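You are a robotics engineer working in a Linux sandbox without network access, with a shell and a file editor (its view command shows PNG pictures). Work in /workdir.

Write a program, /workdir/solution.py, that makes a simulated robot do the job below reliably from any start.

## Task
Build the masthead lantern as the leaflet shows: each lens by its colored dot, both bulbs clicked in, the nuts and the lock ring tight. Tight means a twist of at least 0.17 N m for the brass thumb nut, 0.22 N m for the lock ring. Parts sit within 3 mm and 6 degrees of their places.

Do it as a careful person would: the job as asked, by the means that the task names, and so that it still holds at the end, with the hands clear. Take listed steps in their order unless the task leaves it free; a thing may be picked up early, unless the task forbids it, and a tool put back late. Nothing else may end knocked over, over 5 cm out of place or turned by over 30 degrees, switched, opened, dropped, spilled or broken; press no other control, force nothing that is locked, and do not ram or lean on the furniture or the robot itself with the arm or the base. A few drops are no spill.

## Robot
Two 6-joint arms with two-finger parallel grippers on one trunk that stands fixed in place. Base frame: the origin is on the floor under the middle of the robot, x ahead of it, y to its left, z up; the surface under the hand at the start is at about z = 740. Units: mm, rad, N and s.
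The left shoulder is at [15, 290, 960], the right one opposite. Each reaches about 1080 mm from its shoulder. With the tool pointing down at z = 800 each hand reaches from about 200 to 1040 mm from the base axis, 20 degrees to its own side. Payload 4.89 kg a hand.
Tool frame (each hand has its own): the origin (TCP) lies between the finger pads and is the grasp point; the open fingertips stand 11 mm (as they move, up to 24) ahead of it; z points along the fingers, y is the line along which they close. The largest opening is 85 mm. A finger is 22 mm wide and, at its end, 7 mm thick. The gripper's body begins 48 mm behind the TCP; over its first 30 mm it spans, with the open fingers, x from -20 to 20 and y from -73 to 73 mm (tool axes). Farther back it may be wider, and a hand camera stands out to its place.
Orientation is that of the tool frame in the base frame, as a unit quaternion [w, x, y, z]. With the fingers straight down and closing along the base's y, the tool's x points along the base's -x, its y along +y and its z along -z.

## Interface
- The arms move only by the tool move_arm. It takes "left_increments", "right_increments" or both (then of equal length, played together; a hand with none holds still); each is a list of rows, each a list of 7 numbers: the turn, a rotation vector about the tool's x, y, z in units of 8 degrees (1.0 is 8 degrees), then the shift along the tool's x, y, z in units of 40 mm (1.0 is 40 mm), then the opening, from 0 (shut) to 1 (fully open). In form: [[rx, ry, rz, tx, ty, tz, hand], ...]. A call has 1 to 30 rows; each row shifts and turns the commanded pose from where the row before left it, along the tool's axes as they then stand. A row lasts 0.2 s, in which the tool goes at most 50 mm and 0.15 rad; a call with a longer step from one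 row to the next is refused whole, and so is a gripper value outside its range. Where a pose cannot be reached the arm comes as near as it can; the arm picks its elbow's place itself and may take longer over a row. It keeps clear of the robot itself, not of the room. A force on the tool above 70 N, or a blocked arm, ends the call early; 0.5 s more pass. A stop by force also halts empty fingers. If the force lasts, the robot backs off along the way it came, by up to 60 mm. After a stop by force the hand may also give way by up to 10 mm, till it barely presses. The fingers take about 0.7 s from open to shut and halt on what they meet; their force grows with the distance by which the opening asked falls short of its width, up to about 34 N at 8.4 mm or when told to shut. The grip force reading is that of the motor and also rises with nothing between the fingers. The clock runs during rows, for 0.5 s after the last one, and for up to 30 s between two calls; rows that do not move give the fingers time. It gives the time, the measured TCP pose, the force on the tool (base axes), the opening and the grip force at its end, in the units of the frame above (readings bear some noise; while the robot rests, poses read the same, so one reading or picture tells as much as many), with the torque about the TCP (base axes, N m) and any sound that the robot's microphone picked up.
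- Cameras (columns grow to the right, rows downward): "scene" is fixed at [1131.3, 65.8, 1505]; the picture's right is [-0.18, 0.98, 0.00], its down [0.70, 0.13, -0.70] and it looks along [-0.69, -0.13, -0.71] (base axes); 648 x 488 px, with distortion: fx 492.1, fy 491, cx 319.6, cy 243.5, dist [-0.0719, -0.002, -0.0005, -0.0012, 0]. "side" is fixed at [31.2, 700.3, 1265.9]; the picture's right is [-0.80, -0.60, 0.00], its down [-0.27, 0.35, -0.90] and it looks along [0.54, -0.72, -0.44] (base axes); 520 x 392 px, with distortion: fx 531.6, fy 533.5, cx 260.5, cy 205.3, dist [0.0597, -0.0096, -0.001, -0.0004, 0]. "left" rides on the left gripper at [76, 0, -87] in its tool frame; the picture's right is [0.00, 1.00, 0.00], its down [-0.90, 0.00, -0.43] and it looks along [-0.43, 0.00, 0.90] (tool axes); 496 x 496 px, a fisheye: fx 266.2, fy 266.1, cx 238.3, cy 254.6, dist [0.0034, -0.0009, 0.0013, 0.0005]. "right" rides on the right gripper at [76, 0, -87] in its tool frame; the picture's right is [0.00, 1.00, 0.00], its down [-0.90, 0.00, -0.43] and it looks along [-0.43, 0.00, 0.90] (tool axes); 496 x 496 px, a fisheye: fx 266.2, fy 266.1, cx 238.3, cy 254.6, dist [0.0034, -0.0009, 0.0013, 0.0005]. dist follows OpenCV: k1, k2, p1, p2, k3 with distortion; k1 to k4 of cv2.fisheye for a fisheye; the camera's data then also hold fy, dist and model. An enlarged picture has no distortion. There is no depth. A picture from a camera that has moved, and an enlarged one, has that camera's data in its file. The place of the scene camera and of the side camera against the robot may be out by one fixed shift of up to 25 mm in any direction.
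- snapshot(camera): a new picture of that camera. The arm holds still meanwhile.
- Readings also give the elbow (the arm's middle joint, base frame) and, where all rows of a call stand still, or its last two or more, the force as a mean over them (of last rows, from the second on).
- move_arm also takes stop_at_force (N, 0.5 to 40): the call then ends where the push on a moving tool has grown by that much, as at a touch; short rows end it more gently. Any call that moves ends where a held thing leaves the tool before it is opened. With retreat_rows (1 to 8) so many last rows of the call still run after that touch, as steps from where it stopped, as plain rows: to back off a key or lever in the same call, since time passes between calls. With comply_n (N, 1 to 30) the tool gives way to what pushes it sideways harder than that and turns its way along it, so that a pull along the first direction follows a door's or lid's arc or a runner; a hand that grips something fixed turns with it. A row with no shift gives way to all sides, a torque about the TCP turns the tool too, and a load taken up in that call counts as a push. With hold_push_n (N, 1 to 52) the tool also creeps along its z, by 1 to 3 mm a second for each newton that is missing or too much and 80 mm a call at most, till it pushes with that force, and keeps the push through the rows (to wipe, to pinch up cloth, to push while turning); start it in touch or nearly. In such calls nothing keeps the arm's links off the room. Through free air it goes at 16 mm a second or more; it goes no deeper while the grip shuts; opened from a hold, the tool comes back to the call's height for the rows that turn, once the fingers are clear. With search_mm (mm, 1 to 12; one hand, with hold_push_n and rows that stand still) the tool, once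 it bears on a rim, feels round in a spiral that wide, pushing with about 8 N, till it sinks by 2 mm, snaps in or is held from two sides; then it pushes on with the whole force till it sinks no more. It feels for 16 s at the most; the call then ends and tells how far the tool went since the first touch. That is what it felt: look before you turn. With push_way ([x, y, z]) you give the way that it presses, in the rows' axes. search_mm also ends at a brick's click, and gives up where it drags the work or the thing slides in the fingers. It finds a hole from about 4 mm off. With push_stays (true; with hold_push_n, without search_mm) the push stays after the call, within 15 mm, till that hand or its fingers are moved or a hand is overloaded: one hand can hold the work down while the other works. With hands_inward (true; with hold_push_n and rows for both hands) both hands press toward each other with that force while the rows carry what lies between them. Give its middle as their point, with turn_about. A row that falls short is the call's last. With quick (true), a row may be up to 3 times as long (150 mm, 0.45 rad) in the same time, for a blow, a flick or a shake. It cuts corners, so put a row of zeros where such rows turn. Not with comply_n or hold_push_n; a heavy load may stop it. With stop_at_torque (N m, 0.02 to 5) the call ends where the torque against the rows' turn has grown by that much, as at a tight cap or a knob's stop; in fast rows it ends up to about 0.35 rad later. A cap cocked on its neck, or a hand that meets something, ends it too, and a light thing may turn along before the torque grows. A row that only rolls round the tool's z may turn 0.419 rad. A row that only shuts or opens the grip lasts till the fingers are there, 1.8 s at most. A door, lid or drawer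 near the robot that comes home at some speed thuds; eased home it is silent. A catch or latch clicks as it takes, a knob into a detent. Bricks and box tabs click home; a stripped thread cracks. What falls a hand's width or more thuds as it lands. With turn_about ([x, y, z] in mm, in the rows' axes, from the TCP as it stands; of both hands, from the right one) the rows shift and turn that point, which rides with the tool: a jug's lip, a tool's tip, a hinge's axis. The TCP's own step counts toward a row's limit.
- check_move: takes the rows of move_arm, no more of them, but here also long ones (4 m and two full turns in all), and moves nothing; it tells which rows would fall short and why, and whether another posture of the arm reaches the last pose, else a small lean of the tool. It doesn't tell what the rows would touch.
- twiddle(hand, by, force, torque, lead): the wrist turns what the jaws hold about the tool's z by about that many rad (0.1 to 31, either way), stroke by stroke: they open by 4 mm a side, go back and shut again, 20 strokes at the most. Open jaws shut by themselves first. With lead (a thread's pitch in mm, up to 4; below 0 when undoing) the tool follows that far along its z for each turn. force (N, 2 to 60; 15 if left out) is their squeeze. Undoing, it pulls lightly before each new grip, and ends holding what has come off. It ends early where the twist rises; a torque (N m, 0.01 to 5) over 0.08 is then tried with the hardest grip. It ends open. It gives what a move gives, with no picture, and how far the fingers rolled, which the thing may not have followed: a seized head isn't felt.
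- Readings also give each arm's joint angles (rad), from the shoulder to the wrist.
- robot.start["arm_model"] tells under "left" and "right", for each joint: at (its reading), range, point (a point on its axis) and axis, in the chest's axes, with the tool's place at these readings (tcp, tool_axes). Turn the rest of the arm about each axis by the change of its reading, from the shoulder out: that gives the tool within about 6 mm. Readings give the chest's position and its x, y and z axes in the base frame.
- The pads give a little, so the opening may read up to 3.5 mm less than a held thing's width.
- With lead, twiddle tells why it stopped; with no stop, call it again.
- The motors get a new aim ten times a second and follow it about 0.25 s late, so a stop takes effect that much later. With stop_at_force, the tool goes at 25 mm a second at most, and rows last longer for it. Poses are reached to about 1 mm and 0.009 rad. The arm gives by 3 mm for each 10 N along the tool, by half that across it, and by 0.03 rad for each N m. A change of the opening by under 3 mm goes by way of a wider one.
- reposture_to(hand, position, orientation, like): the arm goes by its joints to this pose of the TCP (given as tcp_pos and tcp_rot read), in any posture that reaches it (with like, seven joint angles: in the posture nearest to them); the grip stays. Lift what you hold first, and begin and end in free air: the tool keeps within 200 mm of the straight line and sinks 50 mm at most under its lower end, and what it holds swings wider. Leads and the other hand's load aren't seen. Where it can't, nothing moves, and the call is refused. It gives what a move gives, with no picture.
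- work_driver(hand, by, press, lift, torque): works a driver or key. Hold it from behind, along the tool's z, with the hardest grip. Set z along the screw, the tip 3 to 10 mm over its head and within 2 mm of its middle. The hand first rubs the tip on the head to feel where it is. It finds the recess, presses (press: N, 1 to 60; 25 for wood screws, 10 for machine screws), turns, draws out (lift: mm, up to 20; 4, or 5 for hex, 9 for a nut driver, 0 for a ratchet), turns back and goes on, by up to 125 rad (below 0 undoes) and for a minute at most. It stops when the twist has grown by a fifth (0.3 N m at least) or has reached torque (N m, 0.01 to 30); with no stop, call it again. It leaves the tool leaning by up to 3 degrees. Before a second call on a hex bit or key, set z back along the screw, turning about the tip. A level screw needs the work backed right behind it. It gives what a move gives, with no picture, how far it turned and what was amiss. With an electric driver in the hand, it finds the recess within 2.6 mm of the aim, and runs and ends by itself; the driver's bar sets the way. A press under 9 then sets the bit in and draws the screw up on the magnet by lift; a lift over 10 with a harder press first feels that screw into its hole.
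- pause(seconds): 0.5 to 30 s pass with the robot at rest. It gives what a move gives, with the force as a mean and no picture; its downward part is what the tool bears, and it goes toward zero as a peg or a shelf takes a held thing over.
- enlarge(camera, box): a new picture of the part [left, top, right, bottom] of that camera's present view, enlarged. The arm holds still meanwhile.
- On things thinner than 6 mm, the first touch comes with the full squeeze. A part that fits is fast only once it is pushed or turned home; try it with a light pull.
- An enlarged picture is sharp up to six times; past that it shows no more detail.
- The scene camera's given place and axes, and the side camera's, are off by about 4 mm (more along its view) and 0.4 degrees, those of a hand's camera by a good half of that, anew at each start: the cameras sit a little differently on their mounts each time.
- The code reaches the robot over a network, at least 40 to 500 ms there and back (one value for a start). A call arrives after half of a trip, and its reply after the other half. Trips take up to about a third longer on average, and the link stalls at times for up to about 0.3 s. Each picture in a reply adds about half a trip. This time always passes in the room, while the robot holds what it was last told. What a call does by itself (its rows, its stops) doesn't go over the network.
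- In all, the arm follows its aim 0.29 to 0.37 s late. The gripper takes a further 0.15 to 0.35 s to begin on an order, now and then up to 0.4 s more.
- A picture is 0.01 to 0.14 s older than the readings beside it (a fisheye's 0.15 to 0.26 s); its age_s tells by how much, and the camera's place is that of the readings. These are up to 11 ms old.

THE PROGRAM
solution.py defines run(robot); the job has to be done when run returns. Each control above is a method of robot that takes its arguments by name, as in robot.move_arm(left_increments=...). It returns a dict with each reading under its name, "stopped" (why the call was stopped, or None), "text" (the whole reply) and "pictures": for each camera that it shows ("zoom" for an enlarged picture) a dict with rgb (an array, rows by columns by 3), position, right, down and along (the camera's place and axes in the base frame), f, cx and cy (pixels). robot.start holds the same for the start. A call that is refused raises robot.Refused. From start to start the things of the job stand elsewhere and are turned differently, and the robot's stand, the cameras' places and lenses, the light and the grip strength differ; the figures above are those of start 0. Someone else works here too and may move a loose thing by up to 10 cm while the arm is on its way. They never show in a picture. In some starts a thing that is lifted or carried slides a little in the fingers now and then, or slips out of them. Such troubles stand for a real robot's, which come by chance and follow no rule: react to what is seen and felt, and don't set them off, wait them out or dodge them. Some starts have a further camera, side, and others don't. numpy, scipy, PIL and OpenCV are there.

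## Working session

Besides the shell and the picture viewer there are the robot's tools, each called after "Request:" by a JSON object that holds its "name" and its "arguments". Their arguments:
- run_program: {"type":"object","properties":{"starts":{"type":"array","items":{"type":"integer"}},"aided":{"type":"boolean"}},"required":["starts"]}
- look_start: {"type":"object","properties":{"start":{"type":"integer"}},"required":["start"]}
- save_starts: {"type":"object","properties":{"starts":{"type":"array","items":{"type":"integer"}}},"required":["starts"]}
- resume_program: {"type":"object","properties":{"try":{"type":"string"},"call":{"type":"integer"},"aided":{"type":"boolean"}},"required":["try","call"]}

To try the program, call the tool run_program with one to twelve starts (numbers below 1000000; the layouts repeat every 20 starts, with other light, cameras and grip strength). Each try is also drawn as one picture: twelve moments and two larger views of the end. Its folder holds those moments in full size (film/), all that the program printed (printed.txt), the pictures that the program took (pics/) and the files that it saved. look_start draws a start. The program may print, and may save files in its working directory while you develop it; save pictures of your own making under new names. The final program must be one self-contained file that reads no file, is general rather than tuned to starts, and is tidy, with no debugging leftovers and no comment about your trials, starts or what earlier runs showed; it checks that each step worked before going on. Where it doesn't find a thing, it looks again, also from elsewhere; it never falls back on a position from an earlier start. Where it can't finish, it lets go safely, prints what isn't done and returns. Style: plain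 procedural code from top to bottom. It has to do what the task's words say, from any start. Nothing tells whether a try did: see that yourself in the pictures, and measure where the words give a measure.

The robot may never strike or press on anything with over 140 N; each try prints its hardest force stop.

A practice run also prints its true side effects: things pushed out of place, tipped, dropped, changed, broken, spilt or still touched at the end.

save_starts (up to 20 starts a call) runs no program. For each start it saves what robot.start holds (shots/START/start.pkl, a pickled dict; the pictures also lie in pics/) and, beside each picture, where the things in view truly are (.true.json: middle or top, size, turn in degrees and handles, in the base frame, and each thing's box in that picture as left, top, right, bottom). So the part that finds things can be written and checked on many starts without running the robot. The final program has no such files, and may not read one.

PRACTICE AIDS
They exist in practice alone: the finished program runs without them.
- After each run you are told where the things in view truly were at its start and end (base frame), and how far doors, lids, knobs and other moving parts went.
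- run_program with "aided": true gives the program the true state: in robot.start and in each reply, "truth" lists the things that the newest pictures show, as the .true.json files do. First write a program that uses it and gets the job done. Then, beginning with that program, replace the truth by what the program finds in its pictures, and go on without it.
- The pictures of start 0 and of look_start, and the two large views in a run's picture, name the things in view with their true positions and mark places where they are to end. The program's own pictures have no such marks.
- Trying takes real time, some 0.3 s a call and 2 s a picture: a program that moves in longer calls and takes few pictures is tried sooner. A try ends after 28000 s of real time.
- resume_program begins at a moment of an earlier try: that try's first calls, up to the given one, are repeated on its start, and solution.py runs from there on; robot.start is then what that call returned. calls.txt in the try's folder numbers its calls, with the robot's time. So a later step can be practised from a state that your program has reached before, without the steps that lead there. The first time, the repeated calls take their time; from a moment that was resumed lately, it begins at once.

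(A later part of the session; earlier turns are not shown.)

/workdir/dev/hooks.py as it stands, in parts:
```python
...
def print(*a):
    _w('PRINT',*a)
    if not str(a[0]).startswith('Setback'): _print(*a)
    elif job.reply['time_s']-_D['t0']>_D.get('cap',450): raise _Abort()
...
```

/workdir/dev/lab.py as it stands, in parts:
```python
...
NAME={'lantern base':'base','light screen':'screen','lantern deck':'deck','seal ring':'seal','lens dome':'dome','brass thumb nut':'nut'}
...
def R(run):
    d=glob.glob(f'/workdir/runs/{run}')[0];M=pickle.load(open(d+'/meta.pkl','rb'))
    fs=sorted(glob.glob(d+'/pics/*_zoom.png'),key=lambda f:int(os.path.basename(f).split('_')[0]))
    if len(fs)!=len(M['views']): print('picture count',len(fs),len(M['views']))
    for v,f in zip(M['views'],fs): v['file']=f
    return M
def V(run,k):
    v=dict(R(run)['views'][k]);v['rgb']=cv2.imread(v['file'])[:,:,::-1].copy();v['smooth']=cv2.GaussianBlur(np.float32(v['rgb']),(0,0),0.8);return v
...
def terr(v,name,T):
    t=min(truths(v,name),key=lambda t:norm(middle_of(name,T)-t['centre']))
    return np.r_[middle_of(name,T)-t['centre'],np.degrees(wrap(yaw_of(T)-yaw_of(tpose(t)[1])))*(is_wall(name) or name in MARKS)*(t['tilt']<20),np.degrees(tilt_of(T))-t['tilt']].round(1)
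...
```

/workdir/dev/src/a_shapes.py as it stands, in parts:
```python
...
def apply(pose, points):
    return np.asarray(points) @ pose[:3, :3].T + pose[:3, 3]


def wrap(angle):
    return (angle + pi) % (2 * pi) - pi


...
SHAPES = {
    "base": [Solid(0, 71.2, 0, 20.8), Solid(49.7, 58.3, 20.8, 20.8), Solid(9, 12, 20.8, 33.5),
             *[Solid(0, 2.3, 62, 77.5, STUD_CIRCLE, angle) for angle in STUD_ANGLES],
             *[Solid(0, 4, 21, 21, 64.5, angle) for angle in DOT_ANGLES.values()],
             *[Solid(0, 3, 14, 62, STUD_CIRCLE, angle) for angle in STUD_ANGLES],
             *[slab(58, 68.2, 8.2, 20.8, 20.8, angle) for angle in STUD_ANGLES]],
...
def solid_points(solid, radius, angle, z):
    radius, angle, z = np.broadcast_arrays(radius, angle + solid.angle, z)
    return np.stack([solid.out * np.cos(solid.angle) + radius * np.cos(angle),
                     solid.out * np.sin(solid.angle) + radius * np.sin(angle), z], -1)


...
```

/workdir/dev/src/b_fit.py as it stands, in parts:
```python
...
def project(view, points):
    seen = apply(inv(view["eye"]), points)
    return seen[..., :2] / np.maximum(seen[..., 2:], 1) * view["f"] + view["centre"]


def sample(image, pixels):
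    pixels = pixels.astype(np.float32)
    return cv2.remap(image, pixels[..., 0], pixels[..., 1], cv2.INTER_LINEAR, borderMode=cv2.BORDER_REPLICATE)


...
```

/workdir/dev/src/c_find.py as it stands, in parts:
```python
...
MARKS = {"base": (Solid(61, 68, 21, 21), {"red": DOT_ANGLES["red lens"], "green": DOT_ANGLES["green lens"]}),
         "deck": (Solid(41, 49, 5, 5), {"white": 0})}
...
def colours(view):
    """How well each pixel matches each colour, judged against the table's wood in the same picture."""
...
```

```bash
cd /workdir; grep -h -E "fall short|as far as|other arm|meet" runs/020*/log.txt runs/016*/log.txt | sed -E 's/ +/ /g' | cut -c1-260 | awk '{k=$3" "$4" "$5" "$6; if(!(k in s)){s[k]=1;print}}' | grep -v servo | head -50
```

```text
483 t1279 look_down/travel/move l [ 463.4 -386.8 923.7] y0.3 F [0.0, 0.4, -0.3] Mz -0.01 w 34.2 ['left hand out of reach, approached as far as the arm can: row 16 (row 16: joint 3 at its end (1 is at the shoulder); short by 11.0 mm and 0.0 rad)']
250 t507 look_down/travel/move r [441.2 396. 924.7] y-0.2 F [0.3, 0.0, -0.1] Mz -0.03 w 16.7 ['right hand out of reach, approached as far as the arm can: row 7 (row 7: joint 3 at its end (1 is at the shoulder); short by 18.0 mm and 0.0 rad)']
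287 t586 pick_up/travel/move r [330.2 314. 926.2] y8.9 F [-0.3, -0.5, -0.5] Mz 0.02 w 16.8 ['right hand out of reach, approached as far as the arm can: row 4 (row 4: the arm would meet the other arm; short by 19.0 mm and 0.052 rad)']
290 t589 fetch/pick_up/move r [330.4 314.1 925.2] y8.9 F [0.2, 0.7, 0.2] Mz -0.03 w 16.8 ['right hand out of reach, approached as far as the arm can: row 1 (row 1: the arm would meet the other arm; short by 8.0 mm and 0.0 rad)']
291 t590 close_on/approach/move r [330.4 314. 925.3] y8.9 F [0.1, -0.1, -0.7] Mz 0.01 w 16.8 ['right hand out of reach, approached as far as the arm can: row 1 (row 1: the arm would meet the other arm; short by 5.0 mm and 0.0 rad)']
321 t635 pick_up/travel/move r [329.3 318.3 926.4] y-7.5 F [0.2, -0.1, -0.1] Mz -0.03 w 16.8 ['right hand out of reach, approached as far as the arm can: row 4 (row 4: the arm would meet the other arm; short by 38.0 mm and 0.0 rad)']
324 t638 fetch/pick_up/move r [329.3 318.4 926.2] y-7.3 F [0.2, 0.5, -0.2] Mz -0.01 w 16.8 ['right hand out of reach, approached as far as the arm can: row 1 (row 1: the arm would meet the other arm; short by 9.0 mm and 0.0 rad)']
325 t640 close_on/approach/move r [329.3 318.4 926.2] y-7.3 F [0.5, -0.7, 0.8] Mz 0.01 w 16.8 ['right hand out of reach, approached as far as the arm can: row 1 (row 1: the arm would meet the other arm; short by 5.0 mm and 0.0 rad)']
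355 t688 pick_up/travel/move r [322.7 311.7 927.6] y22.4 F [0.0, -0.3, 0.8] Mz 0.0 w 16.8 ['right hand out of reach, approached as far as the arm can: row 4 (row 4: the arm would meet the other arm; short by 5.0 mm and 0.035 rad)']
358 t691 fetch/pick_up/move r [322.3 311. 926.6] y23.0 F [0.2, -0.5, -1.5] Mz 0.01 w 16.8 ['right hand out of reach, approached as far as the arm can: row 1 (row 1: the arm would meet the other arm; short by 9.0 mm and 0.017 rad)']
359 t693 close_on/approach/move r [322.3 310.9 926.5] y23.0 F [-0.8, 0.9, -0.3] Mz -0.03 w 16.8 ['right hand out of reach, approached as far as the arm can: row 1 (row 1: the arm would meet the other arm; short by 5.0 mm and 0.0 rad)']
389 t740 pick_up/travel/move r [330.4 313.3 925.1] y9.2 F [0.0, 0.5, -0.1] Mz 0.01 w 16.8 ['right hand out of reach, approached as far as the arm can: row 4 (row 4: the arm would meet the other arm; short by 20.0 mm and 0.052 rad)']
392 t743 fetch/pick_up/move r [330.6 313.3 925.1] y9.2 F [-0.1, -0.3, -1.0] Mz 0.03 w 16.8 ['right hand out of reach, approached as far as the arm can: row 1 (row 1: the arm would meet the other arm; short by 9.0 mm and 0.0 rad)']
393 t744 close_on/approach/move r [330.3 313.4 924.3] y9.2 F [0.1, -0.2, -0.7] Mz 0.01 w 16.8 ['right hand out of reach, approached as far as the arm can: row 1 (row 1: the arm would meet the other arm; short by 4.0 mm and 0.0 rad)']
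423 t790 pick_up/travel/move r [330. 316. 924.] y-7.6 F [0.0, 0.2, -0.5] Mz -0.02 w 16.8 ['right hand out of reach, approached as far as the arm can: row 4 (row 4: the arm would meet the other arm; short by 38.0 mm and 0.0 rad)']
426 t794 fetch/pick_up/move r [329.6 315.8 923.1] y-7.6 F [0.1, 0.3, -0.7] Mz 0.0 w 16.8 ['right hand out of reach, approached as far as the arm can: row 1 (row 1: the arm would meet the other arm; short by 9.0 mm and 0.0 rad)']
427 t795 close_on/approach/move r [329.8 315.8 921.9] y-7.6 F [0.5, 0.1, 0.1] Mz -0.04 w 16.8 ['right hand out of reach, approached as far as the arm can: row 1 (row 1: the arm would meet the other arm; short by 4.0 mm and 0.0 rad)']
457 t844 pick_up/travel/move r [323.3 311. 923.4] y22.3 F [-1.0, 0.6, -0.9] Mz 0.02 w 16.8 ['right hand out of reach, approached as far as the arm can: row 4 (row 4: the arm would meet the other arm; short by 6.0 mm and 0.035 rad)']
460 t847 fetch/pick_up/move r [323.3 311. 923.3] y22.3 F [0.7, 0.1, 0.4] Mz 0.0 w 16.8 ['right hand out of reach, approached as far as the arm can: row 1 (row 1: the arm would meet the other arm; short by 9.0 mm and 0.017 rad)']
461 t848 close_on/approach/move r [323.3 311. 923.3] y22.3 F [-0.1, -0.2, 0.2] Mz 0.02 w 16.8 ['right hand out of reach, approached as far as the arm can: row 1 (row 1: the arm would meet the other arm; short by 5.0 mm and 0.0 rad)']
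491 t893 pick_up/travel/move r [330.2 314.8 924.9] y9.1 F [-0.3, -0.1, -0.4] Mz 0.04 w 16.8 ['right hand out of reach, approached as far as the arm can: row 4 (row 4: the arm would meet the other arm; short by 21.0 mm and 0.052 rad)']
494 t897 fetch/pick_up/move r [330.2 314.8 924.9] y9.1 F [-0.8, -1.0, -0.3] Mz -0.03 w 16.8 ['right hand out of reach, approached as far as the arm can: row 1 (row 1: the arm would meet the other arm; short by 11.0 mm and 0.0 rad)']
495 t898 close_on/approach/move r [330.2 314.8 924.9] y9.1 F [-0.3, 0.3, 0.3] Mz -0.02 w 16.8 ['right hand out of reach, approached as far as the arm can: row 1 (row 1: the arm would meet the other arm; short by 4.0 mm and 0.0 rad)']
525 t946 pick_up/travel/move r [330.9 320.8 914.8] y-7.6 F [0.3, -0.3, -0.1] Mz 0.02 w 16.8 ['right hand out of reach, approached as far as the arm can: row 4 (row 4: the arm would meet the other arm; short by 26.0 mm and 0.0 rad)']
528 t949 fetch/pick_up/move r [331.1 320.8 914.9] y-7.6 F [-0.2, -0.7, 0.5] Mz -0.02 w 16.8 ['right hand out of reach, approached as far as the arm can: row 1 (row 1: the arm would meet the other arm; short by 11.0 mm and 0.0 rad)']
529 t951 close_on/approach/move r [331.1 320.8 914.9] y-7.6 F [-0.3, 0.5, -0.4] Mz -0.03 w 16.8 ['right hand out of reach, approached as far as the arm can: row 1 (row 1: the arm would meet the other arm; short by 4.0 mm and 0.0 rad)']
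559 t1000 pick_up/travel/move r [322.5 309. 925.8] y22.6 F [-0.1, 0.8, -0.6] Mz 0.02 w 16.8 ['right hand out of reach, approached as far as the arm can: row 4 (row 4: the arm would meet the other arm; short by 5.0 mm and 0.035 rad)']
562 t1003 fetch/pick_up/move r [322.3 309.2 924.8] y22.5 F [0.7, -0.9, 0.2] Mz 0.02 w 16.8 ['right hand out of reach, approached as far as the arm can: row 1 (row 1: the arm would meet the other arm; short by 8.0 mm and 0.017 rad)']
563 t1004 close_on/approach/move r [322.3 309.2 924.9] y22.5 F [-0.5, 0.7, 0.2] Mz 0.0 w 16.8 ['right hand out of reach, approached as far as the arm can: row 1 (row 1: the arm would meet the other arm; short by 6.0 mm and 0.0 rad)']
250 t412 look_down/travel/move r [439.3 396.3 932.5] y-0.1 F [0.6, 0.0, -0.1] Mz -0.02 w 16.9 ['right hand out of reach, approached as far as the arm can: row 7 (row 7: joint 3 at its end (1 is at the shoulder); short by 26.0 mm and 0.0 rad)']
253 t417 pick_up/travel/move r [336.7 438. 924.2] y89.0 F [-0.2, -0.4, 0.0] Mz -0.03 w 16.9 ['right hand out of reach, approached as far as the arm can: row 13 (row 13: joint 3 at its end (1 is at the shoulder); short by 11.0 mm and 0.14 rad)']
45 t70 get_bearings/calibrate/move r [669.1 159.3 958.9] y0.2 F [-0.1, -0.1, 0.8] Mz -0.04 w 85.1 ['right hand out of reach, approached as far as the arm can: row 3 (row 3: joint 3 at its end (1 is at the shoulder); short by 18.0 mm and 0.07 rad)']
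45 t69 get_bearings/calibrate/move r [600.7 219.9 953.7] y0.2 F [-0.9, 0.2, 0.0] Mz -0.01 w 85.1 ['right hand out of reach, approached as far as the arm can: row 3 (row 3: joint 3 at its end (1 is at the shoulder); short by 32.0 mm and 0.14 rad)']
98 t160 get_bearings/calibrate/move r [639.1 182. 955. ] y0.1 F [0.3, 1.0, 1.5] Mz -0.01 w 85.2 ['right hand out of reach, approached as far as the arm can: row 3 (row 3: joint 3 at its end (1 is at the shoulder); short by 9.0 mm and 0.035 rad)']
45 t74 get_bearings/calibrate/move r [685.2 101.2 946.9] y0.1 F [-0.4, 0.6, 0.1] Mz 0.0 w 85.1 ['right hand out of reach, approached as far as the arm can: row 4 (row 4: joint 3 at its end (1 is at the shoulder); short by 13.0 mm and 0.052 rad)']
45 t84 get_bearings/calibrate/move r [660.7 146.9 948.3] y-0.2 F [0.1, -0.3, -0.5] Mz -0.04 w 85.1 ['right hand out of reach, approached as far as the arm can: row 4 (row 4: joint 3 at its end (1 is at the shoulder); short by 23.0 mm and 0.105 rad)']
263 t426 look_down/travel/move r [464. 383.9 928.5] y-6.8 F [-0.3, -0.7, 0.5] Mz 0.0 w 13.9 ['right hand out of reach, approached as far as the arm can: row 11 (row 11: joint 3 at its end (1 is at the shoulder); short by 18.0 mm and 0.122 rad)']
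194 t352 look_down/travel/move r [ 793. 10.1 1068.3] y-0.0 F [0.0, -0.2, 0.8] Mz -0.02 w 85.2 ['right hand out of reach, approached as far as the arm can: row 7 (row 7: joint 3 at its end (1 is at the shoulder); short by 12.0 mm and 0.0 rad)']
282 t526 put_down/travel/move l [515.4 20.1 887.7] y-26.4 F [0.0, -0.6, 0.4] Mz 0.02 w 2.9 STOP stopped in row 19 (left hand): the arm was blocked (forearm on something outside); the commanded pose is now the measured one ['left hand out of reach, approached a
283 t527 put_down/travel/move l [516.9 23.7 891.2] y-26.1 F [0.6, -1.0, -0.4] Mz -0.01 w 2.9 STOP stopped in row 3 (left hand): the arm was blocked (forearm on something outside); the commanded pose is now the measured one ['left hand out of reach, approached 
346 t631 look_down/travel/move r [ 794.8 8.3 1066.3] y-0.0 F [-0.2, -0.1, -0.8] Mz 0.01 w 58.9 ['right hand out of reach, approached as far as the arm can: row 7 (row 7: joint 3 at its end (1 is at the shoulder); short by 12.0 mm and 0.0 rad)', 'hardest press 
360 t655 put_down/travel/move l [445.9 480.7 950.8] y0.0 F [0.4, -0.5, -0.1] Mz -0.01 w 2.9 ["left hand out of reach, approached as far as the arm can: row 7 (row 7: the arm would meet the robot's body; short by 22.0 mm and 0.122 rad)", 'hardest press of base,
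361 t656 empty_hands/put_down/move l [445.9 480.7 950.7] y0.0 F [0.2, -0.2, -0.1] Mz 0.0 w 2.9 ["left hand out of reach, approached as far as the arm can: row 1 (row 1: the arm would meet the robot's body; short by 5.0 mm and 0.017 rad)", 'hardest press of bas
364 t659 empty_hands/put_down/press l [445.8 480.7 949.2] y0.0 F [0.4, -0.2, -0.1] Mz 0.01 w 2.9 ["left hand out of reach, approached as far as the arm can: row 3 (row 3: the arm would meet the robot's body; short by 0.0 mm and 0.0 rad)", 'hardest press of bas
365 t660 empty_hands/put_down/press l [445.8 480.9 948. ] y0.0 F [0.3, 0.0, -0.3] Mz 0.04 w 2.9 ["left hand out of reach, approached as far as the arm can: row 2 (row 2: the arm would meet the robot's body; short by 0.0 mm and 0.0 rad)", 'hardest press of base
197 t374 close_on/approach/move l [297.1 521.2 811.1] y39.2 F [0.7, -0.7, 0.1] Mz -0.01 w 16.9 ["left hand out of reach, approached as far as the arm can: row 8 (row 8: the arm would meet the robot's body; short by 3.0 mm and 0.0 rad)"]
216 t401 close_on/approach/move l [281.7 511. 835.8] y19.3 F [0.3, 0.5, -0.2] Mz 0.0 w 16.9 ["left hand out of reach, approached as far as the arm can: row 3 (row 3: the arm would meet the robot's body; short by 4.0 mm and 0.0 rad)"]
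31 t66 get_bearings/calibrate/move r [695. 87. 945.3] y-0.2 F [0.2, -0.9, -0.3] Mz 0.0 w 85.1 ['right hand out of reach, approached as far as the arm can: row 4 (row 4: joint 3 at its end (1 is at the shoulder); short by 12.0 mm and 0.052 rad)']
266 t511 look_down/travel/move r [462. 387.6 924.3] y0.0 F [-0.4, -0.8, 0.0] Mz 0.02 w 14.0 ['right hand out of reach, approached as far as the arm can: row 10 (row 10: joint 3 at its end (1 is at the shoulder); short by 13.0 mm and 0.0 rad)']
```

```bash
cd /workdir; ./py - <<'P'
import pickle,pprint
d=pickle.load(open('shots/0/start.pkl','rb'))
pprint.pprint(d['arm_model'],width=200)
print([k for k in d])
P
```

```text
{'left': {'at': [0.33283, 0.17767, 0.0, 1.50674, 1.68477, 1.57062, 0.33336],
          'axis': [[0.0, 0.0, -1.0], [0.3267, 0.9451, 0.0], [0.0, 0.0, 0.0], [0.3267, 0.9451, 0.0], [-0.3267, -0.9451, 0.0], [0.9451, -0.3267, 0.0004], [-0.0003, 0.0003, 1.0]],
          'point': [[60.0, 420.0, 0.0], [14.9, 289.6, 0.0], [14.9, 289.6, 0.0], [128.7, 388.8, 418.3], [496.8, 261.6, 373.8], [455.3, 141.6, 373.8], [549.9, 108.9, 273.9]],
          'range': [[-2.96706, 2.96706], [-1.65806, 1.95477], [0.0, 0.0], [0.03491, 2.86234], [-1.15192, 4.76475], [-2.96706, 2.96706], [-3.05433, 3.05433]],
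          'slides': [False, False, False, False, False, False, False],
          'tcp': [549.9, 108.8, 131.8],
          'tool_axes': [[-1.0, -0.0006, -0.0003], [-0.0006, 1.0, -0.0003], [0.0003, -0.0003, -1.0]]},
 'right': {'at': [-0.26861, -0.03752, 0.0, 1.93941, 1.89997, 1.5694, -0.27018],
           'axis': [[0.0, 0.0, 1.0], [0.2654, 0.9641, 0.0], [0.0, 0.0, 0.0], [0.2654, 0.9641, 0.0], [-0.2654, -0.9641, 0.0], [-0.9641, 0.2654, 0.0019], [-0.0015, 0.0019, -1.0]],
           'point': [[60.0, -420.0, 0.0], [96.6, -287.0, 0.0], [96.6, -287.0, 0.0], [46.5, -409.0, 424.7], [403.9, -507.4, 297.3], [437.6, -385.0, 297.3], [533.9, -411.3, 197.1]],
           'range': [[-2.96706, 2.96706], [-1.65806, 1.95477], [0.0, 0.0], [0.03491, 2.86234], [-1.15192, 4.76475], [-2.96706, 2.96706], [-3.05433, 3.05433]],
           'slides': [False, False, False, False, False, False, False],
           'tcp': [533.7, -411.1, 55.0],
           'tool_axes': [[-1.0, -0.0014, 0.0015], [-0.0014, 1.0, 0.0019], [-0.0015, 0.0019, -1.0]]}}
['stopped', 'text', 'time_s', 'left_tcp_pos', 'left_tcp_rot', 'left_ft_force', 'left_moment', 'left_width', 'left_grip_force', 'left_joint angles', 'left_elbow', 'right_tcp_pos', 'right_tcp_rot', 'right_ft_force', 'right_moment', 'right_width', 'right_grip_force', 'right_joint angles', 'right_elbow', 'chest position', 'chest axes', 'pictures', 'arm_model']
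```

```bash
cd /workdir; cat dev/ds.py; ./py - <<'P'
from lab import *
import json
for s in range(20):
    f=glob.glob(f'shots/{s}/pics/*scene*.true.json')+glob.glob(f'shots/{s}/*scene*.true.json')
    T=json.load(open(f[0]));T=T if isinstance(T,list) else T.get('things',T)
    out=[]
    for t in T:
        n=NAME.get(t['name'],t['name'])
        if n not in SHAPES: continue
        c=t.get('centre') or t.get('middle');dl=np.hypot(c[0]-60,c[1]-420);dr=np.hypot(c[0]-60,c[1]+420)
        if n=='base' or min(dl,dr)<335: out.append(f"{n} ({c[0]:.0f},{c[1]:.0f}) l{dl:.0f} r{dr:.0f}")
    print(s,' | '.join(out))
P
```

```text
import pickle,json,numpy as np,cv2,os,functools
STARTS=[0,1,2,3,4,5,7,8,10,11,14,19]
def loadpic(stem):
    j=json.load(open(stem+'.json'))
    p={k:(np.array(v,float) if isinstance(v,list) else v) for k,v in j.items() if k!='truth'}
    p['rgb']=cv2.imread(stem+'.png')[:,:,::-1].copy()
    return p
@functools.cache
def _m(s):
    M=pickle.load(open(f'/workdir/data/{s}/meta.pkl','rb'))
    for m,f in zip(M,sorted(f[:-4] for f in os.listdir(f'/workdir/data/{s}') if f.endswith('png'))): m['stem']=f'/workdir/data/{s}/{f}'
    return M
def metas(s,tag=None): return [m for m in _m(s) if tag is None or m['tag']==tag]
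def pic(m): return loadpic(m['stem'])
0 base (544,50) l609 r675 | slim bulb (385,-392) l875 r326
1 base (582,196) l568 r807 | green lens (358,423) l298 r894
2 base (514,80) l567 r675
3 base (516,61) l580 r663
4 base (391,91) l467 r609 | green lens (390,439) l331 r920 | white lens (345,293) l312 r768
5 base (543,239) l516 r817
6 base (465,163) l480 r710 | green lens (292,527) l255 r975 | white lens (318,263) l302 r730
7 base (612,108) l634 r764
8 base (401,145) l438 r660 | green lens (371,417) l311 r893 | white lens (314,305) l279 r768
9 base (500,187) l498 r750 | red lens (342,312) l302 r784 | green lens (337,446) l278 r909
10 base (502,86) l554 r672 | green lens (280,250) l278 r705 | white lens (337,263) l318 r737
11 base (624,90) l653 r760 | screen (350,-258) l737 r332
12 base (628,158) l626 r810
13 base (559,65) l612 r696 | white lens (313,229) l317 r697 | wide bulb (314,-253) l719 r304 | nut (360,-285) l766 r329
14 base (605,232) l577 r850
15 base (547,220) l526 r804 | green lens (387,442) l328 r922
16 base (588,185) l578 r803
17 base (612,103) l637 r760
18 base (598,148) l603 r782 | green lens (321,223) l327 r694
19 base (467,223) l452 r761 | red lens (384,402) l324 r884 | green lens (372,526) l330 r996 | white lens (318,285) l291 r751
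```

```bash
cd /workdir; ./lg 020_start52 2 | head -75
```

```text
STEP 2 screen t 237.4 cpu 13
143 t242 look_down/travel l [443.6 106. 924.8] y-0.3 w 14.2 
145 VIEW 38 fetch/find/look_down
 SIGHT screen 1 0.61 [368. 105.] err [0.3 -0. -0.]
146 t246 pick_up/travel l [371.1 107.7 848.8] y41.8 w 14.2 
148 VIEW 39 fetch/pick_up
 FIT pick_up/measure screen q0.93 [354.9 93. 740.] y41.8 d [0. -0. -0.] err [0.4 -0. -0.]
 FIT pick_up/measure screen q0.93 [354.9 93. 740.] y41.8 d [0.1 -0.1 -6.] err [0.4 -0. -0.]
 FIT pick_up/measure screen q0.93 [355. 93. 739.9] y41.8 d [0. -0. -0.] err [0.4 -0. -0.1]
 FIT pick_up/measure screen q0.97 [355. 93. 740.] y41.9 d [0. -0. -0.] err [0.4 -0. -0.]
149 t249 fetch/pick_up l [370.2 107.2 847.6] y41.8 w 14.2 
150 t252 close_on/approach l [370.1 106. 793.1] y41.8 w 14.2 
152 t255 pick_up/close_on/set_opening l [370.3 107.4 790.] y41.8 w 2.8 
154 VIEW 40 fetch/pick_up/check_hold
 FIT pick_up/check_hold screen q0.88 [354.4 93.1 740.1] y41.8 d [-0. -0.2 0.] err [-0. 0.2 0.] tilt 0.3/0
155 t258 fetch/pick_up l [370.7 107. 804.9] y41.8 w 2.8 
156 t264 line_up/travel l [661.6 180.7 881.7] y-147.2 w 3.7 
158 VIEW 41 insert/insert/line_up
 FIT line_up/track_lantern base q0.81 [627.9 158.4 740.] y-80.0 d [-0.4 -0.1 -0.] err [-0.2 0.8 -0.3]
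160 VIEW 42 insert/line_up/check_hold
 FIT line_up/check_hold screen q0.31 [679.3 192.1 834.] y-147.1 d [-0. -0. 2.2] err [2.1 -2.8 17.8] tilt 0.4/11
 FIT line_up/check_hold screen q0.28 [678.8 191.8 827.1] y-147.1 d [-0.5 -0.3 -1.2] err [1.9 -2.9 11.2] tilt 0.4/11
 FIT line_up/check_hold screen q0.31 [678.3 191.5 821.2] y-147.1 d [-1. -0.7 -3.6] err [1.7 -3. 5.6] tilt 1.3/11
161 t268 insert/insert l [661.2 180.1 879.8] y-147.5 w 3.7 
162 t270 insert/approach l [661. 179.8 873.4] y-147.4 w 3.9 
165 t279 insert/insert/press l [660.9 180.2 859.9] y-147.4 F [-1.5, 4.1, 3.7] w 3.9 
166 t286 insert/insert/press l [661. 180.3 855.8] y-147.4 F [-2.1, 4.7, 3.3] w 4.5 
167 t292 insert/insert/press l [660. 179.4 849.2] y-147.4 F [-4.8, 2.0, 4.0] w 4.2 
168 t299 insert/insert/press l [660.8 179. 831.7] y-147.4 F [-2.2, 2.1, -0.3] w 2.9 
 MOVED lantern base [630.0, 157.0, 779.0] 8.0 -> [633.0, 158.0, 779.0] 6.0 0
 MOVED wide bulb [630.0, 157.0, 779.0] 176.0 -> [633.0, 158.0, 779.0] 173.0 0
169 t304 insert/insert/press l [660.7 178.3 827.7] y-147.4 F [-2.9, 2.7, 4.6] w 2.9 
170 t309 insert/insert/press l [660.7 178.2 827.7] y-147.4 F [-3.0, 2.4, 4.0] w 2.9 
171 t312 insert/insert l [661.1 178.5 876.9] y-147.5 w 2.7 
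172 t314 line_up/travel l [661.2 179.6 879.7] y-147.5 w 2.7 
174 VIEW 43 insert/insert/line_up
 FIT line_up/track_lantern base q0.26 [629.9 158.6 740.] y-82.0 d [2. 0.2 0.] err [-3.2 2. -0.3]
 FIT line_up/track_lantern base q0.66 [633.2 157.3 740.] y-79.3 d [2.4 -1.1 0.] err [0.1 0.7 -0.3]
176 VIEW 44 insert/line_up/check_hold
 FIT line_up/check_hold screen q0.45 [678.9 191.3 831.9] y-147.5 d [0.3 0.3 0.1] err [-0.4 -0.6 18.7] tilt 0.6/1
 FIT line_up/check_hold screen q0.44 [680.1 192.1 829.2] y-147.5 d [1.6 1. 0.9] err [0.1 -0.2 15.3] tilt 2.6/1
 FIT line_up/check_hold screen q0.52 [681.8 193.2 824.1] y-147.5 d [3.3 2.2 -0.7] err [1. 0.4 9.4] tilt 5.2/1
177 t318 insert/insert l [667.5 180. 889.6] y-147.0 w 2.7 
178 t319 insert/approach l [667.8 179.4 886.] y-146.9 F [-0.2, 0.4, 1.3] w 2.7 STOP FORCE
179 t320 insert/insert l [667.8 179.1 889.] y-146.9 w 2.7 
180 t322 line_up/travel l [667.2 180.1 888.9] y-146.9 w 2.7 
182 VIEW 45 insert/insert/line_up
 FIT line_up/track_lantern base q0.63 [633.3 157.2 740.] y-79.2 d [0.1 -0.1 -0.] err [0.2 0.6 -0.3]
 FIT line_up/track_lantern base q0.63 [633.3 157.2 740.] y-79.2 d [-2.9 -0.1 -0.] err [0.2 0.6 -0.3]
 FIT line_up/track_lantern base q0.63 [633.3 157.2 740.] y-79.2 d [-1.4 -2.7 -0.] err [0.2 0.6 -0.3]
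 FIT line_up/track_lantern base q0.63 [633.3 157.2 740.] y-79.2 d [1.6 -2.7 -0.] err [0.2 0.6 -0.3]
 FIT line_up/track_lantern base q0.63 [633.3 157.2 740.] y-78.3 d [3.1 -0.1 0.] err [0.2 0.6 -0.3]
 FIT line_up/track_lantern base q0.63 [633.3 157.2 740.] y-79.3 d [1.6 2.5 -0.] err [0.2 0.6 -0.3]
 FIT line_up/track_lantern base q0.63 [633.3 157.2 740.] y-79.3 d [-1.4 2.5 -0.] err [0.2 0.6 -0.3]
184 VIEW 46 insert/line_up/check_hold
 FIT line_up/check_hold screen q0.43 [683.8 190.8 831.3] y-146.9 d [0.3 0.3 0.1] err [2.6 1. 9.2] tilt 0.3/5
 FIT line_up/check_hold screen q0.52 [681.7 189.5 825.1] y-146.9 d [-1.5 -0.9 -2.7] err [1.3 0.2 3.7] tilt 2.0/5
 FIT line_up/check_hold screen q0.52 [681.6 189.5 824.6] y-146.9 d [-1.3 -0.8 0.4] err [1.1 0.1 3.2] tilt 1.9/5
185 t326 insert/insert l [667.6 179.2 894.9] y-146.4 w 2.7 
186 t327 insert/approach l [667.4 179.3 889.1] y-146.9 w 2.7 
190 t338 insert/insert/press l [668. 179.4 884.7] y-146.9 F [0.5, 1.6, 4.3] w 2.7 
191 t344 insert/insert/press l [668.2 179.5 884.6] y-146.9 F [-0.9, 1.1, 3.4] w 2.7 
192 t356 insert/insert/press l [670. 176. 827.] y-148.1 F [0.4, -0.6, 0.7] w 2.7 ['the left tool went since the first touch: [1.8, -3.6, -57.7]']
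193 t360 insert/insert l [669.6 176.2 894.3] y-148.1 w 2.7 
PRINT Setback: the screen does not go down on its seat.
194 t366 put_down/travel l [369.7 107.1 852.1] y41.5 w 2.7 
195 t369 put_down l [368.8 105.9 813.8] y42.0 w 2.7 
196 t374 put_down/press l [369.1 106. 806.9] y42.0 F [-0.9, -0.4, 1.8] w 2.7 
197 t376 put_down/press l [369.1 105.9 806.9] y42.0 F [0.0, -0.3, 0.6] w 2.7 
198 t378 put_down/release/set_opening l [369.1 105.9 807.] y42.0 w 13.9 
199 t380 put_down/release l [367.2 104.4 841.3] y42.0 w 13.9 
200 t383 look_down/travel l [444.6 105.8 924.9] y0.1 w 13.9 
202 VIEW 47 fetch/find/look_down
 SIGHT screen 1 0.64 [368. 105.] err [0.2 -0.2 -0.]
203 t388 pick_up/travel l [370.5 106.2 847.] y42.1 w 13.9 
```

```bash
cd /workdir; ./sv 020_start52 0.9 40f 41f 42f 43f 44f 45f 46f 47
```

```text
(no output)
```

View /workdir/tmp/a.png

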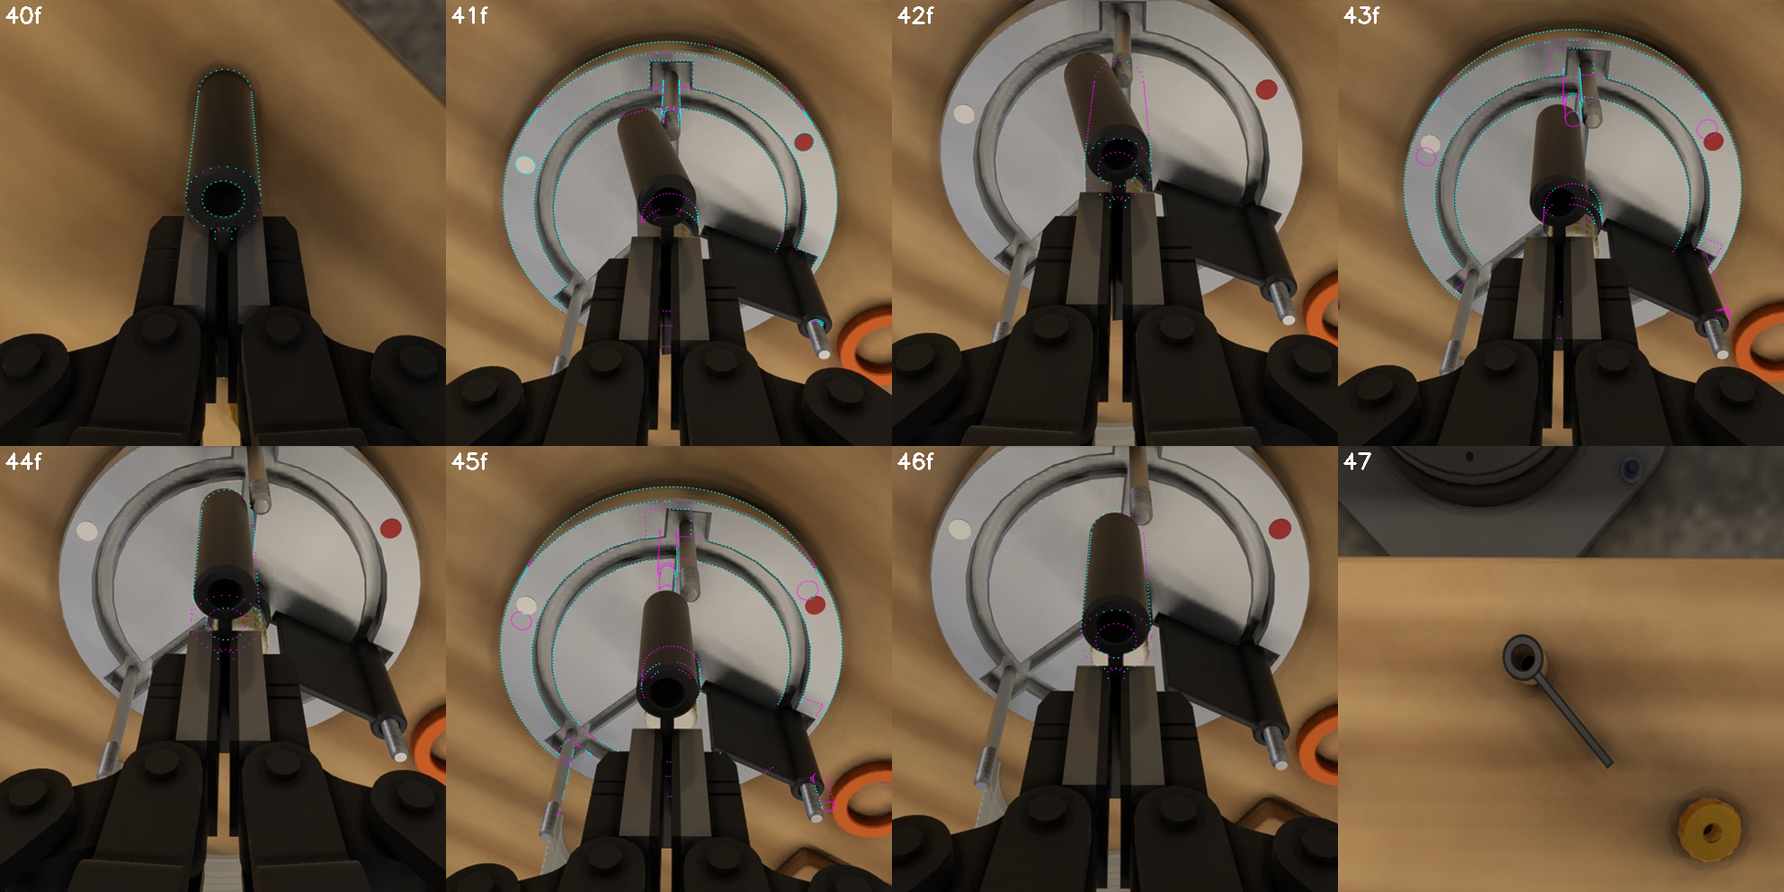

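```bash
cd /workdir; cat > tmp/m4.py <<'P'
from lab import *
import collections
rows=[]
for d in sorted(glob.glob('runs/020*')):
    run=os.path.basename(d);M=R(run)
    F=[f for f in M['fits'] if f['by'].endswith('track_lantern')]
    seen={}
    for f in F:
        k=tuple(f['views'])
        if k not in seen or f['q']>seen[k]['q']+0.03: seen[k]=f
    for ks,f in seen.items():
        name=f['name'];ring,marks=MARKS[name]
        for k in ks:
            v=V(run,k);pose=f['pose']
            angles, profile = radians(np.arange(0, 360, 0.25)), 0
            for colour, angle in marks.items():
                points = solid_points(ring, np.arange(ring.inner, ring.outer)[:, None], angles + angle, ring.high)
                profile += sample(colours(v)[colour], project(v, apply(pose, points))).mean(0)
            bumps = gaussian_filter1d(white_tophat(profile, 56, mode="wrap"), 12, mode="wrap")
            nearb=np.where(abs(wrap(angles))<0.6,bumps,0)
            rows.append((run[-2:],k,name,v['done'],f['by'].split('/')[0],round(f['q'],2),terr(v,name,pose)[3],np.degrees(wrap(angles[bumps.argmax()])).round(1),bumps.max().round(2),np.degrees(wrap(angles[nearb.argmax()])).round(1),nearb.max().round(2)))
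pickle.dump(rows,open('tmp/m4.pkl','wb'))
G=collections.defaultdict(list)
for r in rows: G[r[3],r[4],r[2]].append(r)
for k in sorted(G):
    g=G[k];print(k,len(g),'q %.2f-%.2f'%(min(r[5] for r in g),max(r[5] for r in g)),'yawerr max %.1f'%max(abs(r[6]) for r in g),'global ok',sum(abs(r[7])<2.5 for r in g),'near ok',sum(abs(r[9])<2.5 for r in g),'ok peaks %.2f'%min([r[10] for r in g if abs(r[9])<2.5] or [9]),'bad peaks',sorted([float(r[10]) for r in g if abs(r[9])>=2.5])[-3:])
P
./py tmp/m4.py
```

```text
(0, 'find_lantern', 'base') 13 q 0.34-0.77 yawerr max 1.5 global ok 13 near ok 13 ok peaks 1.25 bad peaks []
(0, 'line_up', 'base') 12 q 0.63-0.73 yawerr max 0.4 global ok 12 near ok 12 ok peaks 0.68 bad peaks []
(0, 'look_at_seat', 'base') 24 q 0.60-0.71 yawerr max 0.5 global ok 24 near ok 24 ok peaks 1.33 bad peaks []
(1, 'line_up', 'base') 13 q 0.62-0.75 yawerr max 0.5 global ok 13 near ok 13 ok peaks 1.31 bad peaks []
(1, 'look_at_seat', 'base') 24 q 0.65-0.79 yawerr max 0.5 global ok 24 near ok 24 ok peaks 1.31 bad peaks []
(2, 'line_up', 'base') 23 q 0.63-0.81 yawerr max 5.8 global ok 12 near ok 12 ok peaks 0.63 bad peaks [0.6399999856948853, 0.6399999856948853, 0.6399999856948853]
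(2, 'look_at_seat', 'base') 22 q 0.68-0.79 yawerr max 0.5 global ok 22 near ok 22 ok peaks 1.32 bad peaks []
(3, 'line_up', 'base') 11 q 0.66-0.81 yawerr max 0.5 global ok 11 near ok 11 ok peaks 0.70 bad peaks []
(3, 'look_at_seat', 'base') 22 q 0.69-0.82 yawerr max 0.5 global ok 22 near ok 22 ok peaks 1.26 bad peaks []
(4, 'line_up', 'base') 11 q 0.69-0.79 yawerr max 0.5 global ok 11 near ok 11 ok peaks 0.98 bad peaks []
(4, 'look_at_seat', 'base') 22 q 0.66-0.78 yawerr max 0.5 global ok 22 near ok 22 ok peaks 0.69 bad peaks []
(5, 'line_up', 'base') 11 q 0.66-0.79 yawerr max 0.6 global ok 11 near ok 11 ok peaks 0.70 bad peaks []
(5, 'look_at_seat', 'base') 22 q 0.66-0.77 yawerr max 0.5 global ok 19 near ok 19 ok peaks 0.24 bad peaks [0.0, 0.0, 0.0]
(6, 'line_up', 'base') 10 q 0.59-0.74 yawerr max 0.6 global ok 10 near ok 10 ok peaks 0.55 bad peaks []
(6, 'look_at_seat', 'base') 20 q 0.64-0.78 yawerr max 0.4 global ok 17 near ok 17 ok peaks 0.20 bad peaks [0.0, 0.0, 0.0]
(7, 'line_up', 'base') 11 q 0.51-0.65 yawerr max 0.4 global ok 0 near ok 1 ok peaks 0.00 bad peaks [0.019999999552965164, 0.17000000178813934, 0.5]
(7, 'look_at_seat', 'base') 20 q 0.65-0.73 yawerr max 0.5 global ok 17 near ok 17 ok peaks 0.00 bad peaks [0.0, 0.0, 0.0]
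(8, 'line_up', 'deck') 10 q 0.66-0.87 yawerr max 2.4 global ok 9 near ok 9 ok peaks 0.21 bad peaks [0.20000000298023224]
(8, 'look_at_seat', 'deck') 20 q 0.67-0.78 yawerr max 0.7 global ok 20 near ok 20 ok peaks 0.09 bad peaks []
(9, 'line_up', 'deck') 10 q 0.70-0.82 yawerr max 1.7 global ok 9 near ok 9 ok peaks 0.08 bad peaks [0.10000000149011612]
(9, 'look_at_seat', 'deck') 20 q 0.71-0.78 yawerr max 2.1 global ok 19 near ok 19 ok peaks 0.09 bad peaks [0.20000000298023224]
(10, 'line_up', 'deck') 10 q 0.64-0.91 yawerr max 2.5 global ok 8 near ok 8 ok peaks 0.08 bad peaks [0.009999999776482582, 0.019999999552965164]
(10, 'look_at_seat', 'deck') 20 q 0.69-0.75 yawerr max 2.4 global ok 18 near ok 18 ok peaks 0.09 bad peaks [0.17000000178813934, 0.20000000298023224]
(11, 'line_up', 'deck') 10 q 0.77-0.85 yawerr max 2.4 global ok 6 near ok 6 ok peaks 0.13 bad peaks [0.07000000029802322, 0.10999999940395355, 0.10999999940395355]
(11, 'look_at_seat', 'deck') 20 q 0.71-0.79 yawerr max 2.6 global ok 17 near ok 17 ok peaks 0.09 bad peaks [0.07999999821186066, 0.1599999964237213, 0.20000000298023224]
(12, 'line_up', 'deck') 10 q 0.75-0.83 yawerr max 2.7 global ok 7 near ok 7 ok peaks 0.01 bad peaks [0.0, 0.009999999776482582, 0.019999999552965164]
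(12, 'look_at_seat', 'deck') 20 q 0.72-0.83 yawerr max 3.2 global ok 16 near ok 16 ok peaks 0.08 bad peaks [0.09000000357627869, 0.15000000596046448, 0.1599999964237213]
(13, 'line_up', 'deck') 10 q 0.72-0.79 yawerr max 3.2 global ok 5 near ok 5 ok peaks 0.12 bad peaks [0.029999999329447746, 0.029999999329447746, 0.12999999523162842]
(13, 'look_at_seat', 'deck') 20 q 0.73-0.86 yawerr max 4.6 global ok 12 near ok 13 ok peaks 0.00 bad peaks [0.11999999731779099, 0.15000000596046448, 0.1899999976158142]
(14, 'line_up', 'deck') 10 q 0.75-0.87 yawerr max 4.6 global ok 5 near ok 5 ok peaks 0.03 bad peaks [0.03999999910593033, 0.12999999523162842, 0.12999999523162842]
(14, 'look_at_seat', 'deck') 20 q 0.82-0.94 yawerr max 6.9 global ok 4 near ok 4 ok peaks 0.04 bad peaks [0.14000000059604645, 0.17000000178813934, 0.18000000715255737]
```

```bash
cd /workdir; ./py - <<'P'
import pickle
for r in pickle.load(open('tmp/m4.pkl','rb')):
    if r[2]=='deck' and r[3] in(8,9,10) and abs(r[6])>1.3: print(*r)
P
```

```text
40 90 deck 9 line_up 0.75 1.7 -3.0 0.1 -3.0 0.1
46 121 deck 10 line_up 0.71 1.8 -1.0 0.2 -1.0 0.2
46 123 deck 10 look_at_seat 0.69 1.4 -0.8 0.18 -0.8 0.18
46 124 deck 10 look_at_seat 0.69 1.4 -1.5 0.18 -1.5 0.18
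49 97 deck 10 line_up 0.76 -2.1 61.3 0.18 16.3 0.01
49 99 deck 10 look_at_seat 0.73 -2.1 1.5 0.1 1.5 0.1
49 100 deck 10 look_at_seat 0.73 -2.1 2.0 0.14 2.0 0.14
55 86 deck 8 line_up 0.66 -2.4 2.8 0.2 2.8 0.2
56 107 deck 10 line_up 0.71 1.5 -0.5 0.08 -0.5 0.08
56 109 deck 10 look_at_seat 0.75 1.6 -1.0 0.14 -1.0 0.14
56 110 deck 10 look_at_seat 0.75 1.6 -2.0 0.17 -2.0 0.17
57 92 deck 9 look_at_seat 0.73 1.7 -1.2 0.16 -1.2 0.16
57 93 deck 9 look_at_seat 0.73 1.7 -1.8 0.2 -1.8 0.2
57 97 deck 10 line_up 0.74 2.5 -1.0 0.08 -1.0 0.08
57 99 deck 10 look_at_seat 0.72 1.5 -1.0 0.16 -1.0 0.16
57 100 deck 10 look_at_seat 0.72 1.5 -1.2 0.21 -1.2 0.21
59 100 deck 9 look_at_seat 0.71 2.1 -2.3 0.15 -2.3 0.15
59 101 deck 9 look_at_seat 0.71 2.1 -2.5 0.2 -2.5 0.2
59 105 deck 10 line_up 0.76 2.0 9.5 0.02 9.5 0.02
59 107 deck 10 look_at_seat 0.7 2.4 -3.0 0.17 -3.0 0.17
59 108 deck 10 look_at_seat 0.7 2.4 -3.3 0.2 -3.3 0.2
```

```bash
cd /workdir; ./sv 020_start49 1.2 97f 99 020_start55 86f 88 020_start59 105f 107; ./lg 020_start49 10 | grep -A12 line_up/travel;  ./lg 020_start55 8 | grep -A12 line_up/travel
```

```text
448 t1034 line_up/travel l [439.8 194.8 887.5] y-0.3 w 23.2 
450 VIEW 97 insert/insert/line_up
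 FIT line_up/track_lantern deck q0.76 [500.2 187. 802.3] y-78.1 d [0.1 0.1 0.] err [0.2 0.4 -0.6]
 FIT insert/line_up stud q0.51 [439.8 196.8 740.] y-10.6 d [-1. -1.3 -0.] 
452 VIEW 98 insert/line_up/check_hold
 FIT line_up/check_hold nut q0.69 [440. 194.7 860.7] y-0.3 d [0.1 -0. -0.2] err [-0. -0.3 -0.3] tilt 0.4/1
 FIT line_up/check_hold nut q0.69 [440. 194.7 860.6] y-0.3 d [0.1 -0. 3.2] err [0. -0.3 -0.4] tilt 0.4/1
 FIT line_up/check_hold nut q0.15 [439.8 194.8 850.8] y-0.3 d [-0.1 0. -3.1] err [-0.2 -0.2 -10.2] tilt 0.4/1
453 t1038 insert/insert l [439.7 196.9 887.2] y0.2 w 23.2 
454 t1040 insert/approach l [439.2 198.4 851.8] y-0.3 w 23.2 
457 t1045 insert/insert/press l [440. 196.9 841.] y0.1 F [-0.1, -0.2, 3.2] w 23.2 
 DEPTH nut 0.1 grip 31.6
458 t1108 tighten l [439.7 196.3 838.2] y-159.8 w 35.4 ['fingers rolled: 18.5', 'strokes: 7']
383 t612 line_up/travel l [523.4 163.9 886.9] y0.1 w 23.6 
385 VIEW 86 insert/insert/line_up
 FIT line_up/track_lantern deck q0.66 [547.1 220.3 802.3] y-115.4 d [0.5 0.5 0.] err [0.3 0.7 -0.6]
 FIT insert/line_up stud q0.39 [521.1 165.6 740.] y64.6 d [-0.1 -0.1 -0.] 
387 VIEW 87 insert/line_up/check_hold
 FIT line_up/check_hold nut q0.71 [523.3 164. 861.] y0.1 d [0.1 0. 0.4] err [0.2 -0.1 1.] tilt 0.1/1
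 FIT line_up/check_hold nut q0.71 [523.4 164. 860.9] y0.1 d [0.1 -0. 3.8] err [0.3 -0.1 0.9] tilt 0.1/1
 FIT line_up/check_hold nut q0.29 [523.1 164. 848.6] y0.1 d [-0.1 0. -5.] err [0. -0. -11.4] tilt 0.1/1
388 t616 insert/insert l [521.2 166.2 886.7] y0.1 w 23.6 
389 t618 insert/approach l [519.8 166.2 851.9] y-0.3 w 23.6 
391 t623 insert/insert/press l [521.1 165.1 840.8] y-0.3 F [-0.9, 0.3, 3.4] w 23.1 
 DEPTH nut 0.9 grip 41.7
392 t686 tighten l [521.5 165.3 838.4] y-170.4 w 35.1 ['fingers rolled: 18.675', 'strokes: 7']
```

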